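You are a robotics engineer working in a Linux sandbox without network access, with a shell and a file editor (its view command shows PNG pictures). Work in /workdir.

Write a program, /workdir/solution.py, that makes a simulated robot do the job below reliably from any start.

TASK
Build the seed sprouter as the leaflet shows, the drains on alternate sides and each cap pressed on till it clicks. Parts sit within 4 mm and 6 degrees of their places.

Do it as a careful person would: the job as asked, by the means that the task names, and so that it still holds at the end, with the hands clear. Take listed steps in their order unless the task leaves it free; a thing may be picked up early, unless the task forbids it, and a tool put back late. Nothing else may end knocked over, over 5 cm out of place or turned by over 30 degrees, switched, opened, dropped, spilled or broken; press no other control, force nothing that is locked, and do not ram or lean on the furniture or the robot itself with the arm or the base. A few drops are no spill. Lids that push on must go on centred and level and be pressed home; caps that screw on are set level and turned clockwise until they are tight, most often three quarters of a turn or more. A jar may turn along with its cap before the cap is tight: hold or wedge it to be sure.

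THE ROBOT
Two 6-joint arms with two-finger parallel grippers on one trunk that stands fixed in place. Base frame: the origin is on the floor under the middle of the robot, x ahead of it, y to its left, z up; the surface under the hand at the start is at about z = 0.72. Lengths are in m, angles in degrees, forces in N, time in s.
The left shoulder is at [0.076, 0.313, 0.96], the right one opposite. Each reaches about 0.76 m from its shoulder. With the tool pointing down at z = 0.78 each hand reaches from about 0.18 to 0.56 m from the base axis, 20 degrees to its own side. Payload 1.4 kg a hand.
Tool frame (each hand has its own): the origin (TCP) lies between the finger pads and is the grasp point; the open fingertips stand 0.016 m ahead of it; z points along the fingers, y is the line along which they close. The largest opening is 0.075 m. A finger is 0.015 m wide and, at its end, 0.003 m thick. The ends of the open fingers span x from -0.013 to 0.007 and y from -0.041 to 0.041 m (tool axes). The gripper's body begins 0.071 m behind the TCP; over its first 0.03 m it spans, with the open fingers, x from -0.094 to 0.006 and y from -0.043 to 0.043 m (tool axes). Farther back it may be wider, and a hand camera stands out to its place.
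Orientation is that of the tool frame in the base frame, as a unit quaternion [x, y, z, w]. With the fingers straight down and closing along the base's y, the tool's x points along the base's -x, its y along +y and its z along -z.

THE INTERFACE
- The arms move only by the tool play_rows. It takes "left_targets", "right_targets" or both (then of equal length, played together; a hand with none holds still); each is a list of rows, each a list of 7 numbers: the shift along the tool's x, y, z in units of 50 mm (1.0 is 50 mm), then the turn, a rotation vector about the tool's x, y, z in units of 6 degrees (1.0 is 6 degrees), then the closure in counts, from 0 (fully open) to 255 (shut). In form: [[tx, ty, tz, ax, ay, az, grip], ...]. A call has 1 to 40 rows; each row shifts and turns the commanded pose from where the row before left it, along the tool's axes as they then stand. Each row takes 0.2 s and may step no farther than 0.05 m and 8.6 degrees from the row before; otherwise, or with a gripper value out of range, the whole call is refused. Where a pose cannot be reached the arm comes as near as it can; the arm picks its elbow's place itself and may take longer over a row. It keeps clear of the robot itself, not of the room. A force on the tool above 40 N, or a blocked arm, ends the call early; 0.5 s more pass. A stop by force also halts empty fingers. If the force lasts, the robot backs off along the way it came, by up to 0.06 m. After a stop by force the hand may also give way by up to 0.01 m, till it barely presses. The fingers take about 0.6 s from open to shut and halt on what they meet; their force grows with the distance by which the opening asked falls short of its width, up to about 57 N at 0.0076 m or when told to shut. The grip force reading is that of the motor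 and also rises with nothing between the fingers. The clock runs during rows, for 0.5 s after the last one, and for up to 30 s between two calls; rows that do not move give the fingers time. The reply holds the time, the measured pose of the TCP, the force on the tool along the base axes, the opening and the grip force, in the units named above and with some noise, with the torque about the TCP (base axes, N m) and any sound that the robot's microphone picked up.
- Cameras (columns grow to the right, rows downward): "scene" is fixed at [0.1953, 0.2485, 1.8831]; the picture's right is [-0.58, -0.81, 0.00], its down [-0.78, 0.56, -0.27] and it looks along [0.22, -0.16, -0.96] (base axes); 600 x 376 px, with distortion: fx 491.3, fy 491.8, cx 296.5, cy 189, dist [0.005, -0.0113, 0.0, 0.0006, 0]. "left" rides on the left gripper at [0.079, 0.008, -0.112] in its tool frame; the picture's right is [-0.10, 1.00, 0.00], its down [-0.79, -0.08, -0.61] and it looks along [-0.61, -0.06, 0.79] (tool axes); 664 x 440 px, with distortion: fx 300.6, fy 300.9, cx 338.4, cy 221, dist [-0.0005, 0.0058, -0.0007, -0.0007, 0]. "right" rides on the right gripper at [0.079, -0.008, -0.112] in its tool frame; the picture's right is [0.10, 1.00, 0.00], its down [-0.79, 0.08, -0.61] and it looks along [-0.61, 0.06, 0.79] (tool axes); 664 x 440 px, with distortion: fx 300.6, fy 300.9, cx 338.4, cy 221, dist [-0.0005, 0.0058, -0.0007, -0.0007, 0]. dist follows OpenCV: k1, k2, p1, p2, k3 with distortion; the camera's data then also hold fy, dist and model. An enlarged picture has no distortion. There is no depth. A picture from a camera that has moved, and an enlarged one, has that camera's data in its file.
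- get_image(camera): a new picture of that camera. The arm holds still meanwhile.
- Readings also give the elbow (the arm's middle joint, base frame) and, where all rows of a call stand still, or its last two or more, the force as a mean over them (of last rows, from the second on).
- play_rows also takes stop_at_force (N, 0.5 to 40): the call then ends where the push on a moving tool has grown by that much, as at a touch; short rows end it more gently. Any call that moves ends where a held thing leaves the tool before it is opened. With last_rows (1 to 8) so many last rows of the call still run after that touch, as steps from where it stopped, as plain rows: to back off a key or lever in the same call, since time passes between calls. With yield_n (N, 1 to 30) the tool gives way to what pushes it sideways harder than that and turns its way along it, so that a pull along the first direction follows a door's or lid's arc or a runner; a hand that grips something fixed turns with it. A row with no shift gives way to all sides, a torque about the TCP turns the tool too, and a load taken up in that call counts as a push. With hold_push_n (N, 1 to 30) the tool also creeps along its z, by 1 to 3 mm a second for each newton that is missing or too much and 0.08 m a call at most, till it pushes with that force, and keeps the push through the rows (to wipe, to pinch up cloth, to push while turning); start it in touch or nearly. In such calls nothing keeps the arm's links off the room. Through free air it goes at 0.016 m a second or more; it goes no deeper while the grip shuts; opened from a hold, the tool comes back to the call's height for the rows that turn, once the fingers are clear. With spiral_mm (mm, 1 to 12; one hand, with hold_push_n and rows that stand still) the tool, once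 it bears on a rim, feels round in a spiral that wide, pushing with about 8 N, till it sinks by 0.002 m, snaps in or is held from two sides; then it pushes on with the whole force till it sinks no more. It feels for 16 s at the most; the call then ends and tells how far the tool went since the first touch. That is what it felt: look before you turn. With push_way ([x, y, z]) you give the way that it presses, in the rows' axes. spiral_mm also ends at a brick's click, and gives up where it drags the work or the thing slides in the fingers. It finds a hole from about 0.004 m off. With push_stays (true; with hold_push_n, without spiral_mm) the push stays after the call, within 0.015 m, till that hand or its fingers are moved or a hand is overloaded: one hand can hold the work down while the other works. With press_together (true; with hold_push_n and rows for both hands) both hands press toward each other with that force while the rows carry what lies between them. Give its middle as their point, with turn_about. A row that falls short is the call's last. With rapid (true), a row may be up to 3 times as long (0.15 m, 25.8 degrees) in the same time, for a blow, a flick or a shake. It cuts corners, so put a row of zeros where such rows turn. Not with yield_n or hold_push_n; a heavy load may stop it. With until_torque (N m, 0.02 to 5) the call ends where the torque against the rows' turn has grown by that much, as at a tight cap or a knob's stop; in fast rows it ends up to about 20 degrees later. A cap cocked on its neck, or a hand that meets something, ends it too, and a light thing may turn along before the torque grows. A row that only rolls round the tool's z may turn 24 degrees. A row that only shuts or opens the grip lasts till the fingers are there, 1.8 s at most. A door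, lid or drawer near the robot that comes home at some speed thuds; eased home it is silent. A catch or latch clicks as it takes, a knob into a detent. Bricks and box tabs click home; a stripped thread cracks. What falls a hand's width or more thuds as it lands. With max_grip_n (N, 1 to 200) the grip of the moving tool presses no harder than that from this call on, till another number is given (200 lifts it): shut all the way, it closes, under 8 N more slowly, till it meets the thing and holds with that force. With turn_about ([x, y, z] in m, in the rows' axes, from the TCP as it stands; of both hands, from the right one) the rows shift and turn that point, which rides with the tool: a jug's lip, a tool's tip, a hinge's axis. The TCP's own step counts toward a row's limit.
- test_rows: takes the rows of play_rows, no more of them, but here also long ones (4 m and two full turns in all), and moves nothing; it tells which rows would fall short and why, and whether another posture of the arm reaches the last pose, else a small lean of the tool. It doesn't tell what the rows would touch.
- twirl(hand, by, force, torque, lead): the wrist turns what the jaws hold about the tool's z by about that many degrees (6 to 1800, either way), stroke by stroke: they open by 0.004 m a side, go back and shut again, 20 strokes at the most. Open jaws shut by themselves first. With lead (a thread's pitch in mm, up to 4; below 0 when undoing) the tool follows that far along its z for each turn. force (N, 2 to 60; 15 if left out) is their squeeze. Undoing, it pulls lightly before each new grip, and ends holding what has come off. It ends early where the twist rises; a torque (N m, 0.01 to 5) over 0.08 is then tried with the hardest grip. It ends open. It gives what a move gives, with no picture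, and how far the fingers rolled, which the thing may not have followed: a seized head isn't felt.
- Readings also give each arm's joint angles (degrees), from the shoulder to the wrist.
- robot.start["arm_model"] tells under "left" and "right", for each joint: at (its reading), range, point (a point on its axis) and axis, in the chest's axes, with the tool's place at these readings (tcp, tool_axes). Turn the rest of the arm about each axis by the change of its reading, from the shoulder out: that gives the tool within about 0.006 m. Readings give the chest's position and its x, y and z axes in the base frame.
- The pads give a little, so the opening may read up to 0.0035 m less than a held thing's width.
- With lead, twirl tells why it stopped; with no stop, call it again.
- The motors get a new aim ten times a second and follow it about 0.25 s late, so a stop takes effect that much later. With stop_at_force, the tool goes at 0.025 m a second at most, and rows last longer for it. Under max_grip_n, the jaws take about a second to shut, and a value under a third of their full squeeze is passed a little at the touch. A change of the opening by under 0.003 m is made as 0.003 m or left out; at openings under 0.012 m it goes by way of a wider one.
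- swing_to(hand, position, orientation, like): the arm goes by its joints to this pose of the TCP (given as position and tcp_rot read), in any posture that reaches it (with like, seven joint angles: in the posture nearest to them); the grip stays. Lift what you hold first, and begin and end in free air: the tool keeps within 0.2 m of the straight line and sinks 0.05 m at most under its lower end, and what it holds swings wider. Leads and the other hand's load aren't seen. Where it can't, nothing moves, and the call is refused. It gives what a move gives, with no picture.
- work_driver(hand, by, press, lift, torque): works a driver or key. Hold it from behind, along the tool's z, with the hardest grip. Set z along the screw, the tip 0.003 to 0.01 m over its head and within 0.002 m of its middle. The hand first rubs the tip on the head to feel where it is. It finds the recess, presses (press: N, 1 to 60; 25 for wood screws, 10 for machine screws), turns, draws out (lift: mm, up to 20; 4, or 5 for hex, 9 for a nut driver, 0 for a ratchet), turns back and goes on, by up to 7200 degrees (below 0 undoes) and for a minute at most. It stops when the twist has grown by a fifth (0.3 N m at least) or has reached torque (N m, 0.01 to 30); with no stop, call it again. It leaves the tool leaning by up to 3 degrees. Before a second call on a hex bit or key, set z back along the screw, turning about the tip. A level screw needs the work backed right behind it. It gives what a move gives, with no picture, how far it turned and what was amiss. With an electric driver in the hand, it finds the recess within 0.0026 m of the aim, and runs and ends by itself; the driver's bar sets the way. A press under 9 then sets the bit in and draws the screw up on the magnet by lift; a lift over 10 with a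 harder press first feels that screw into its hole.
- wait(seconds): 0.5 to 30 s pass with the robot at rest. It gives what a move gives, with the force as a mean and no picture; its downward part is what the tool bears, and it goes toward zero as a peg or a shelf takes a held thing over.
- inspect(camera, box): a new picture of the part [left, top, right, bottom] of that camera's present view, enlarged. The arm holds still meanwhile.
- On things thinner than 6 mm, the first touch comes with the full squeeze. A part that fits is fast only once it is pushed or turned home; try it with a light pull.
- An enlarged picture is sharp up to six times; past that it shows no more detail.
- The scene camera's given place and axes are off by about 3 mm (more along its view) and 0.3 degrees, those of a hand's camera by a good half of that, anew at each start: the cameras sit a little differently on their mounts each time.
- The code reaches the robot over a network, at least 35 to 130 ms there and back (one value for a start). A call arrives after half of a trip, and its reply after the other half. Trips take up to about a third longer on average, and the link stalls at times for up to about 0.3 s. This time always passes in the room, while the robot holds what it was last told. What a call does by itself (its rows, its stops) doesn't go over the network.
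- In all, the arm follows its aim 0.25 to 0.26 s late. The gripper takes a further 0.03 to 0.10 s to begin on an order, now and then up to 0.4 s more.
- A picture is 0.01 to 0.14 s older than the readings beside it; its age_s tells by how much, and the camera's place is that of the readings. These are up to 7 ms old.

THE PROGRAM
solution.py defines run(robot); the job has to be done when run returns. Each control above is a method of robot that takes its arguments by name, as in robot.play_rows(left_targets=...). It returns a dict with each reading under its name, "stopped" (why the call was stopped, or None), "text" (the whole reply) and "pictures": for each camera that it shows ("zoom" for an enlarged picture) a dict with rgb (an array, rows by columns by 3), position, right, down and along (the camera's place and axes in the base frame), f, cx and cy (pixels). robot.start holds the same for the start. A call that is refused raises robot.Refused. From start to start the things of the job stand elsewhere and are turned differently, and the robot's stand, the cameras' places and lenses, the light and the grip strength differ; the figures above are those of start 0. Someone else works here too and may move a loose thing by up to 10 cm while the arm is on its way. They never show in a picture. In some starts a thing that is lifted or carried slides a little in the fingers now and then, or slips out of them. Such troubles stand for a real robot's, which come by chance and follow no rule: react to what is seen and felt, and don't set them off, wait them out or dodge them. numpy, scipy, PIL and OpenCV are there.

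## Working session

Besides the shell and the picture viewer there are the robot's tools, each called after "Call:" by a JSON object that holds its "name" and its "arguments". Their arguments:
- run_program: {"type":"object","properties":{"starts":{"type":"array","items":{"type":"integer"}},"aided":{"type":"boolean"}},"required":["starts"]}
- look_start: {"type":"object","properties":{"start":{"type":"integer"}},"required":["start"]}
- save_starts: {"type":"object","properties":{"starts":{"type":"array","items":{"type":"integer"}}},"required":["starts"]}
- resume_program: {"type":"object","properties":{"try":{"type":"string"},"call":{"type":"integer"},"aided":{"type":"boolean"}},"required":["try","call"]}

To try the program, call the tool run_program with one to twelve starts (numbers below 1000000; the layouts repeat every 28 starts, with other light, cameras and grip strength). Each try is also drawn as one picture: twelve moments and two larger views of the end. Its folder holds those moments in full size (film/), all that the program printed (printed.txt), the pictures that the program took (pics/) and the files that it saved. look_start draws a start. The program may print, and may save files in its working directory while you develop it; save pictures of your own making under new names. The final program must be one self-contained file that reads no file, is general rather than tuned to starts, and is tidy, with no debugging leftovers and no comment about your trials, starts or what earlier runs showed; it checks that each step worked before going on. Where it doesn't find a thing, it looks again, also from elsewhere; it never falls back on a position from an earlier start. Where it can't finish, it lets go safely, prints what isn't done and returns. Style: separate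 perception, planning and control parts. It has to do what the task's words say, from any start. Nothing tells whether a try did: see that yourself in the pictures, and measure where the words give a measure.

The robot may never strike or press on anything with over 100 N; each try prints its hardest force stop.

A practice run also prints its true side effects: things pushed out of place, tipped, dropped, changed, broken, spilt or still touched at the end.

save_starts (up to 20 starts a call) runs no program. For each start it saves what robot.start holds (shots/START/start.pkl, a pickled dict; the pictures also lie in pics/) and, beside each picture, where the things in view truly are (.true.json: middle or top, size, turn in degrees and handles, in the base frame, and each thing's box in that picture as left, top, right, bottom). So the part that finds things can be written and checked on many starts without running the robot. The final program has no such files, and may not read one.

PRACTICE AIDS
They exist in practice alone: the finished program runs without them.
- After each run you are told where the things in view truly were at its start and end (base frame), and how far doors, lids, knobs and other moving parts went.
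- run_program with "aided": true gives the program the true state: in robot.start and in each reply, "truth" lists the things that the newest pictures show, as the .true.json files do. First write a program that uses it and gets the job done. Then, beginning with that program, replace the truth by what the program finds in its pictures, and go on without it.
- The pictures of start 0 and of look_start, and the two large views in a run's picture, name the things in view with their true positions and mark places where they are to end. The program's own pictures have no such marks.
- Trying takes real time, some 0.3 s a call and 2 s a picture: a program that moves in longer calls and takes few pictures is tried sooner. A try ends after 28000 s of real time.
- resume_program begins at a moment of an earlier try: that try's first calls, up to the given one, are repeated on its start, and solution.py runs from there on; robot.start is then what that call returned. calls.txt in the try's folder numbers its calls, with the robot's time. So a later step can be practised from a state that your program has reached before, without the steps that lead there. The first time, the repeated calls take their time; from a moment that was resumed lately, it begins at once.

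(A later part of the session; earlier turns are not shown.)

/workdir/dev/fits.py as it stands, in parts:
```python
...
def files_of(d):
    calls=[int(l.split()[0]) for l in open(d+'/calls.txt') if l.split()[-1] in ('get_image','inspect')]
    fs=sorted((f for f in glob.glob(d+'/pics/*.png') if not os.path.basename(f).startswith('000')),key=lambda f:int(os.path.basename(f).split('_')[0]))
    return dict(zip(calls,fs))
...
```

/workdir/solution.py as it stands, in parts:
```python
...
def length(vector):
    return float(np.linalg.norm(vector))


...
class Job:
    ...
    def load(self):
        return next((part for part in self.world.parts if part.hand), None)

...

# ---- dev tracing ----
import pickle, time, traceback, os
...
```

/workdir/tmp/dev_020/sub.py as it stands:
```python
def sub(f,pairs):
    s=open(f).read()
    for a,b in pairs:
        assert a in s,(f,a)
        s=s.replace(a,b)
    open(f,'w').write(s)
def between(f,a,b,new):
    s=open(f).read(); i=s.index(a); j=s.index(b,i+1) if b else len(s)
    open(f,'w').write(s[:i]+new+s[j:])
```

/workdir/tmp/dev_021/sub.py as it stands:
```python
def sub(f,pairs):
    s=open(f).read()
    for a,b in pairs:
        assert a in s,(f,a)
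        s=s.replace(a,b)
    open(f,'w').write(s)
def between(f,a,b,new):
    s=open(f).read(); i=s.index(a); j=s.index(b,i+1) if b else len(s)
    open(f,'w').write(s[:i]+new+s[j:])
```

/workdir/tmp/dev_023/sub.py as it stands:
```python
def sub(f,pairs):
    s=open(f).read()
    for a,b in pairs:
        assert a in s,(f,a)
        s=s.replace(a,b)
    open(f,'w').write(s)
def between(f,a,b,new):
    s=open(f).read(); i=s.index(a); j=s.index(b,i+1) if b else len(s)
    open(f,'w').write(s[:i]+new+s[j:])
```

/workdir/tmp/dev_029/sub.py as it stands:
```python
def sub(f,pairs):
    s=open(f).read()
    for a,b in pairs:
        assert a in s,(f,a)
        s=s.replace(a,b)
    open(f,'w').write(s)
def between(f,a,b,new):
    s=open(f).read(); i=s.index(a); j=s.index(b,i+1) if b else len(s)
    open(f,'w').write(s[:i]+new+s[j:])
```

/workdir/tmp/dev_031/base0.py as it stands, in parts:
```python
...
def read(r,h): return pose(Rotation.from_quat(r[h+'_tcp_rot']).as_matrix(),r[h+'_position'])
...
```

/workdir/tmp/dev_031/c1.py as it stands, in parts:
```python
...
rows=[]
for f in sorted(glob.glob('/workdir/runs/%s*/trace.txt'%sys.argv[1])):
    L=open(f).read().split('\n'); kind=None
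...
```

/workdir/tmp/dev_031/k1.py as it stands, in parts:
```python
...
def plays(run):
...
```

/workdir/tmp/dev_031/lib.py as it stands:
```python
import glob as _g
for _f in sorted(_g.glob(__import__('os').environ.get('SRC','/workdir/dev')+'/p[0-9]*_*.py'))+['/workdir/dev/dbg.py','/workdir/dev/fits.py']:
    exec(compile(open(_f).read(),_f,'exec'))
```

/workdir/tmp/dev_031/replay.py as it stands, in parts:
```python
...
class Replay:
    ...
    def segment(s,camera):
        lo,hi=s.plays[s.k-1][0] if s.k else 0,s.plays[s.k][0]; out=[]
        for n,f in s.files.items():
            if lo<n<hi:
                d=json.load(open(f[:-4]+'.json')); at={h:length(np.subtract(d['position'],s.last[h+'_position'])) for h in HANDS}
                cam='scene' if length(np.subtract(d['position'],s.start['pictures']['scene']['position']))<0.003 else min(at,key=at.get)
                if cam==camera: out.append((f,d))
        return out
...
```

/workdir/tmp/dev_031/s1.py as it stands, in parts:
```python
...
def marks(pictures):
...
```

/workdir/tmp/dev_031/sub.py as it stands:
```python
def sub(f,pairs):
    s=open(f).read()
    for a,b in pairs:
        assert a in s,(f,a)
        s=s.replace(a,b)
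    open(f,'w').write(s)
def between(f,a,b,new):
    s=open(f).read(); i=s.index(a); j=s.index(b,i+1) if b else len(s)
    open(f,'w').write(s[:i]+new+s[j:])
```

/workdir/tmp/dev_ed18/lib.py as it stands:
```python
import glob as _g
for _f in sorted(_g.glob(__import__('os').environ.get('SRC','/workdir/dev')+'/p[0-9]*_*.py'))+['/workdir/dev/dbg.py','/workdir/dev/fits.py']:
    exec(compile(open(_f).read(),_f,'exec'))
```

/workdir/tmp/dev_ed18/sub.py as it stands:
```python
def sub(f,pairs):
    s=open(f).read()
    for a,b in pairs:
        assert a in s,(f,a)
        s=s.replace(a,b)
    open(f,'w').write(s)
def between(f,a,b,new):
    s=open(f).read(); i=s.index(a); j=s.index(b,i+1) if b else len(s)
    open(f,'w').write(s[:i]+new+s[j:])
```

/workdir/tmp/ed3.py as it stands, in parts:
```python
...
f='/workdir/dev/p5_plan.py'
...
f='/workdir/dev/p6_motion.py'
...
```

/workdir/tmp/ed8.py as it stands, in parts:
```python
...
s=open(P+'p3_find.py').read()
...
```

```bash
cd /workdir/dev; cat replay.py; cat s12.py; ls ../runs/031_start120 ../runs/031_start120/pics | head -20; head -c 900 ../runs/031_start120/pics/00[0-9]*zoom*.json | head -40; df -h /workdir | tail -1
```

```text
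from lib import *
class Out(Exception): pass
class Replay:
    """Serves a recorded run: plays in order, and between them the recorded picture that suits a request best."""
    class Refused(Exception): pass
    def __init__(s,run):
        s.d=f'/workdir/runs/{run}'; s.plays,start=pickle.loads(zlib.decompress(open(s.d+'/plays.bin','rb').read()))
        s.k=0; s.files=files_of(s.d); s.last=start
        s.start=dict(start,pictures={c:s.pic(f'{s.d}/pics/000_{c}.png') for c in ('left','right','scene')})
    def pic(s,f):
        d=json.load(open(f[:-4]+'.json')); d['rgb']=cv2.imread(f)[:,:,::-1].copy(); return d
    def play_rows(s,**k):
        s.k+=1; s.last=s.plays[s.k-1][2]; return dict(s.last,text='')
    def segment(s,camera):
        lo,hi=s.plays[s.k-1][0] if s.k else 0,s.plays[s.k][0]; out=[]
        for n,f in s.files.items():
            if lo<n<hi:
                d=json.load(open(f[:-4]+'.json')); at={h:length(np.subtract(d['position'],s.last[h+'_position'])) for h in HANDS}
                cam='scene' if length(np.subtract(d['position'],s.start['pictures']['scene']['position']))<0.003 else min(at,key=at.get)
                if cam==camera: out.append((f,d))
        return out
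    def get_image(s,camera):
        c=[f for f,d in s.segment(camera) if 'zoom' not in f]
        if not c: raise Out(s.k)
        return {'pictures':{camera:s.pic(c[0])}}
    def inspect(s,camera,box):
        full=s.start['pictures'][camera]; seg=s.segment(camera); z=full['rgb'].shape[1]/(box[2]-box[0]); best=None
        for f,d in seg:
            if 'zoom' in f:
                zz=d['f']/full['f']; mid=np.array([full['cx']+(full['rgb'].shape[1]/2-d['cx'])/zz,full['cy']+(full['rgb'].shape[0]/2-d['cy'])/zz])
                miss=length(mid-(np.add(box[:2],box[2:])/2))
                if miss<15 and (best is None or miss<best[0]): best=(miss,f)
        if best: return {'pictures':{'zoom':s.pic(best[1])}}
        c=[f for f,d in seg if 'zoom' not in f]
        if c: return {'pictures':{'zoom':s.pic(c[0])}}
        return {'pictures':{'zoom':dict(s.pic(seg[0][0]))}} if seg else {'pictures':{'zoom':dict(full,rgb=full['rgb']*0)}}
if __name__=='__main__':
    for run in sys.argv[1:]:
        robot=Replay(run); job=Job(robot); pics=[]; w=job.world
        old=Eyes.picture
        def picture(self,camera):
            p=old(self,camera)
            if sys._getframe(1).f_code.co_name=='scan': pics.append((p,self.world.joints(camera) if camera in HANDS else None))
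            return p
        Eyes.picture=picture
        try: job.scout.survey()
        except Out as e: print('out of step at',e)
        Eyes.picture=old
        out=[]
        for p,q in pics:
            final=w.tools_at(p.camera,q)@w.mount(p.camera) if q is not None else w.camera_pose('scene')
            out.append(dict(camera=p.camera,rgb=p.rgb,pose=p.pose,final=final,hidden=p.hidden,focal=p.focal,centre=p.centre,lens=p.lens))
        pickle.dump((out,[(q.shape.name,getattr(q.shape,'slots',None),q.frame) for q in w.parts],w.error),open(f'/workdir/tmp/survey_{run}.pkl','wb'))
        print(run[9:],len(pics),len(w.parts),end='; ',flush=True)
from replay import *
from s7 import layouts
L=layouts()
for run in sys.argv[1:]:
    robot=Replay(run); job=Job(robot); t=time.time(); job.scout.survey(); F,dish=L[int(run.split('start')[1])%28]; line=run[9:]
    T={'leaflet':F@FIXTURES[0][1],'crock':upright(dish[0]+.379,dish[1]+.439,TABLE),'wall':upright(0.5,dish[1]+.735,TABLE)}
    for s,G in job.world.fixtures: e=step_between(T[s.name],G); line+=' %s(%.0f,%.0f)'%(s.name[:1],e[0]/MM,e[1]/MM)
    print(line,'%.0fs'%(time.time()-t),end='; ',flush=True)
    w=job.world
    pickle.dump(([(q.shape.name,getattr(q.shape,'slots',None),q.frame) for q in w.parts],[(s.name,G) for s,G in w.fixtures],w.error),open(f'/workdir/tmp/world_{run}.pkl','wb'))
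../runs/031_start120:
calls.txt
film
film.png
fits.bin
pics
plays.bin
printed.txt
solution.py
trace.txt

../runs/031_start120/pics:
000_left.json
000_left.png
000_right.json
000_right.png
000_scene.json
000_scene.png
006_scene.json
006_scene.png
{"position": [0.2061, -0.6774, 1.5968], "right": [0.8544, -0.5196, 0.0], "down": [-0.3867, -0.6359, -0.6678], "along": [0.347, 0.5706, -0.7443], "f": 1880.8, "cx": -40.8, "cy": -267.7, "age_s": 0.074}/dev/vda        252G   21G   61G  26% /
```

```bash
cd /workdir/dev; for f in p[0-9]*_*.py; do cp $f /tmp/wrapped_$f; done; cat > exact.py <<'E'
"""exact.py FILE RUN...: replays a recorded run through a built solution and compares its calls with the recorded ones."""
import sys,pickle,zlib,json,glob,os,re,cv2,numpy as np,time
class Diverged(BaseException): pass
class Robot:
    class Refused(Exception): pass
    def __init__(s,run):
        s.d=f'/workdir/runs/{run}'; plays,start=pickle.loads(zlib.decompress(open(s.d+'/plays.bin','rb').read()))
        s.plays={n:(k,r) for n,k,r in plays}; s.n=0; s.worst=0
        s.files={int(os.path.basename(f).split('_')[0]):f for f in glob.glob(s.d+'/pics/*.png')}
        s.text={int(l.split()[0]):l.split('TEXT ',1)[1].replace(' / ','\n') for l in open(s.d+'/trace.txt') if '   TEXT' in l}
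        s.start=dict(start,pictures={c:s.pic(f'{s.d}/pics/000_{c}.png') for c in ('left','right','scene')})
    def pic(s,f):
        d=json.load(open(f[:-4]+'.json')); d['rgb']=cv2.imread(f)[:,:,::-1].copy(); return d
    def play_rows(s,**k):
        s.n+=1
        if s.n not in s.plays: raise Diverged(s.n,'play instead of picture')
        k0,r=s.plays[s.n]; (a,x),=k.items()
        if a not in k0 or len(x)!=len(k0[a]): raise Diverged(s.n,'other rows')
        s.worst=max(s.worst,np.abs(np.subtract(x,k0[a])).max())
        return dict(r,text=s.text.get(s.n,''))
    def get_image(s,camera,box=None):
        s.n+=1
        if s.n in s.plays or s.n not in s.files: raise Diverged(s.n,'picture instead of play')
        return {'pictures':{'zoom' if box else camera:s.pic(s.files[s.n])}}
    inspect=get_image
for run in sys.argv[2:]:
    g={}; exec(compile(open(sys.argv[1]).read().split('# ---- dev tracing')[0],sys.argv[1],'exec'),g); R=Robot(run); t=time.time()
    try: g['run'](R); msg='ran to the end'
    except Diverged as e: msg='DIVERGED %s'%(e.args,)
    print(run,msg,'calls %d of %d'%(R.n,max(R.plays)),'worst row difference %.2g'%R.worst,'%.0fs'%(time.time()-t),flush=True)
E
export OMP_NUM_THREADS=1 OPENBLAS_NUM_THREADS=1; (python3 exact.py ../solution.py 031_start98 > /tmp/e1.txt 2>&1 &); python3 exact.py ../solution.py 031_start120; sleep 12; cat /tmp/e1.txt
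```

```text
031_start120 DIVERGED (5, 'picture instead of play') calls 5 of 700 worst row difference 0 0s
031_start98 DIVERGED (5, 'picture instead of play') calls 5 of 638 worst row difference 0 0s
```

```bash
cd /workdir/dev; head -12 ../runs/031_start120/calls.txt | cut -c1-150; ls ../runs/031_start120/pics | head -24 | tr '\n' ' '; grep -n "def files_of" -A12 *.py | head -20
```

```text
1 1.4 s play_rows
2 3.4 s play_rows
3 4.9 s play_rows
4 7.7 s play_rows
5 7.8 s get_image
6 8.3 s inspect
7 11.6 s play_rows
8 11.7 s get_image
9 13.0 s inspect
10 13.4 s inspect
11 13.6 s inspect
12 13.8 s inspect
000_left.json 000_left.png 000_right.json 000_right.png 000_scene.json 000_scene.png 006_scene.json 006_scene.png 007_zoom.json 007_zoom.png 009_left.json 009_left.png 010_zoom.json 010_zoom.png 012_zoom.json 012_zoom.png 013_zoom.json 013_zoom.png 014_zoom.json 014_zoom.png 015_zoom.json 015_zoom.png 016_zoom.json 016_zoom.png fits.py:13:def files_of(d):
fits.py-14-    calls=[int(l.split()[0]) for l in open(d+'/calls.txt') if l.split()[-1] in ('get_image','inspect')]
fits.py-15-    fs=sorted((f for f in glob.glob(d+'/pics/*.png') if not os.path.basename(f).startswith('000')),key=lambda f:int(os.path.basename(f).split('_')[0]))
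fits.py-16-    return dict(zip(calls,fs))
fits.py-17-def picture_of(r):
fits.py-18-    F=files_of(r.dir); n=r.n
fits.py-19-    if getattr(r,'full',False):
fits.py-20-        while n not in F or 'zoom' in F[n]: n-=1
fits.py-21-    f=F[n]; d=json.load(open(f[:-4]+'.json')); d['rgb']=cv2.imread(f)[:,:,::-1].copy(); p=Picture(d,r.cam)
fits.py-22-    p.pose=r.P; p.hidden=np.unpackbits(r.hid).reshape(p.hidden.shape); return p
fits.py-23-def label(im,t): cv2.putText(im,t,(4,18),0,0.6,(0,0,0),3); cv2.putText(im,t,(4,18),0,0.6,(255,255,255),1); return im
```

```bash
cd /workdir/dev; python3 - <<'E'
from sub import *
sub('exact.py',[("""        s.files={int(os.path.basename(f).split('_')[0]):f for f in glob.glob(s.d+'/pics/*.png')}
""","""        calls=[int(l.split()[0]) for l in open(s.d+'/calls.txt') if l.split()[-1] in ('get_image','inspect')]
        s.files=dict(zip(calls,sorted((f for f in glob.glob(s.d+'/pics/*.png') if not os.path.basename(f).startswith('000')),key=lambda f:int(os.path.basename(f).split('_')[0]))))
""")])
E
export OMP_NUM_THREADS=1 OPENBLAS_NUM_THREADS=1; (python3 exact.py ../solution.py 031_start98 > /tmp/e1.txt 2>&1 &); python3 exact.py ../solution.py 031_start120; sleep 15; cat /tmp/e1.txt
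```

```text
031_start120 DIVERGED (26, 'picture instead of play') calls 26 of 700 worst row difference 0.0019 4s
031_start98 DIVERGED (21, 'picture instead of play') calls 21 of 638 worst row difference 0.0014 5s
```

```bash
cd /workdir/dev; cat > exact.py <<'E'
"""exact.py FILE RUN...: feeds a built solution a recorded run forgivingly; prints a digest of its calls, and lines never run."""
import sys,hashlib,io,contextlib
from replay import *
class Stop(BaseException): pass
class Robot(Replay):
    def __init__(s,run):
        super().__init__(run); s.h=hashlib.md5(); s.n=0; s.marks=[]
        s.text={int(l.split()[0]):l.split('TEXT ',1)[1].replace(' / ','\n') for l in open(s.d+'/trace.txt') if '   TEXT' in l}
        s.plays.append((10**6,{},{}))
    def mark(s,*a):
        s.n+=1; s.h.update(repr(a).encode())
        if s.n%100==0: s.marks.append(s.h.hexdigest()[:3])
        if s.n>900: raise Stop
    def play_rows(s,**k):
        (a,x),=k.items(); x=np.array(x); s.mark(a,(np.round(x,4)+0.0).tolist())
        c=[(length((x[:,:6].sum(0)-np.array(k0[a])[:,:6].sum(0))*(50,50,50,6,6,6))/(1+length(x[:,:3].sum(0)))+1.0*j,j) for j,(n,k0,r) in enumerate(s.plays[s.k:s.k+6]) if a in k0 and k0[a][-1][6]==x[-1,6]]
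        if not c or min(c)[0]>9: return dict(s.last,text='',stopped=None)
        s.k+=1+min(c)[1]; n,_,s.last=s.plays[s.k-1]; return dict(s.last,text=s.text.get(n,''))
    def get_image(s,camera):
        s.mark(camera)
        try: return super().get_image(camera)
        except Out:
            seg=s.segment(camera); return {'pictures':{camera:s.pic(seg[0][0]) if seg else dict(s.start['pictures'][camera],position=list(s.start['pictures'][camera]['position']))}}
    def inspect(s,camera,box):
        s.mark(camera,box); r=super().inspect(camera,box); return r
for run in sys.argv[2:]:
    g={}; exec(compile(open(sys.argv[1]).read().split('# ---- dev tracing')[0],sys.argv[1],'exec'),g); R=Robot(run); t=time.time(); o=io.StringIO()
    try:
        with contextlib.redirect_stdout(o): g['run'](R)
    except Stop: pass
    print(run,'calls',R.n,'plays %d of %d'%(R.k,len(R.plays)),*R.marks,R.h.hexdigest()[:6],'%.0fs'%(time.time()-t),len(o.getvalue().split('\n')),o.getvalue()[-70:].replace('\n','/'),flush=True)
E
cp ../solution.py ../tmp/sol_031.py; export OMP_NUM_THREADS=1 OPENBLAS_NUM_THREADS=1; (timeout 500 python3 exact.py ../tmp/sol_031.py 031_start98 > /tmp/e1.txt 2>&1 &); timeout 500 python3 exact.py ../tmp/sol_031.py 031_start120; sleep 25; cat /tmp/e1.txt
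```

```text
031_start120 calls 901 plays 204 of 386 dcb c40 ede 226 435 ce8 a28 5fa cbf 132976 117s 19 right arm/no free way for the right arm/no free way for the right arm/
031_start98 calls 638 plays 348 of 349 f35 7bb da9 650 a1e a96 ea4ded 94s 2 The sprouter is built./
```

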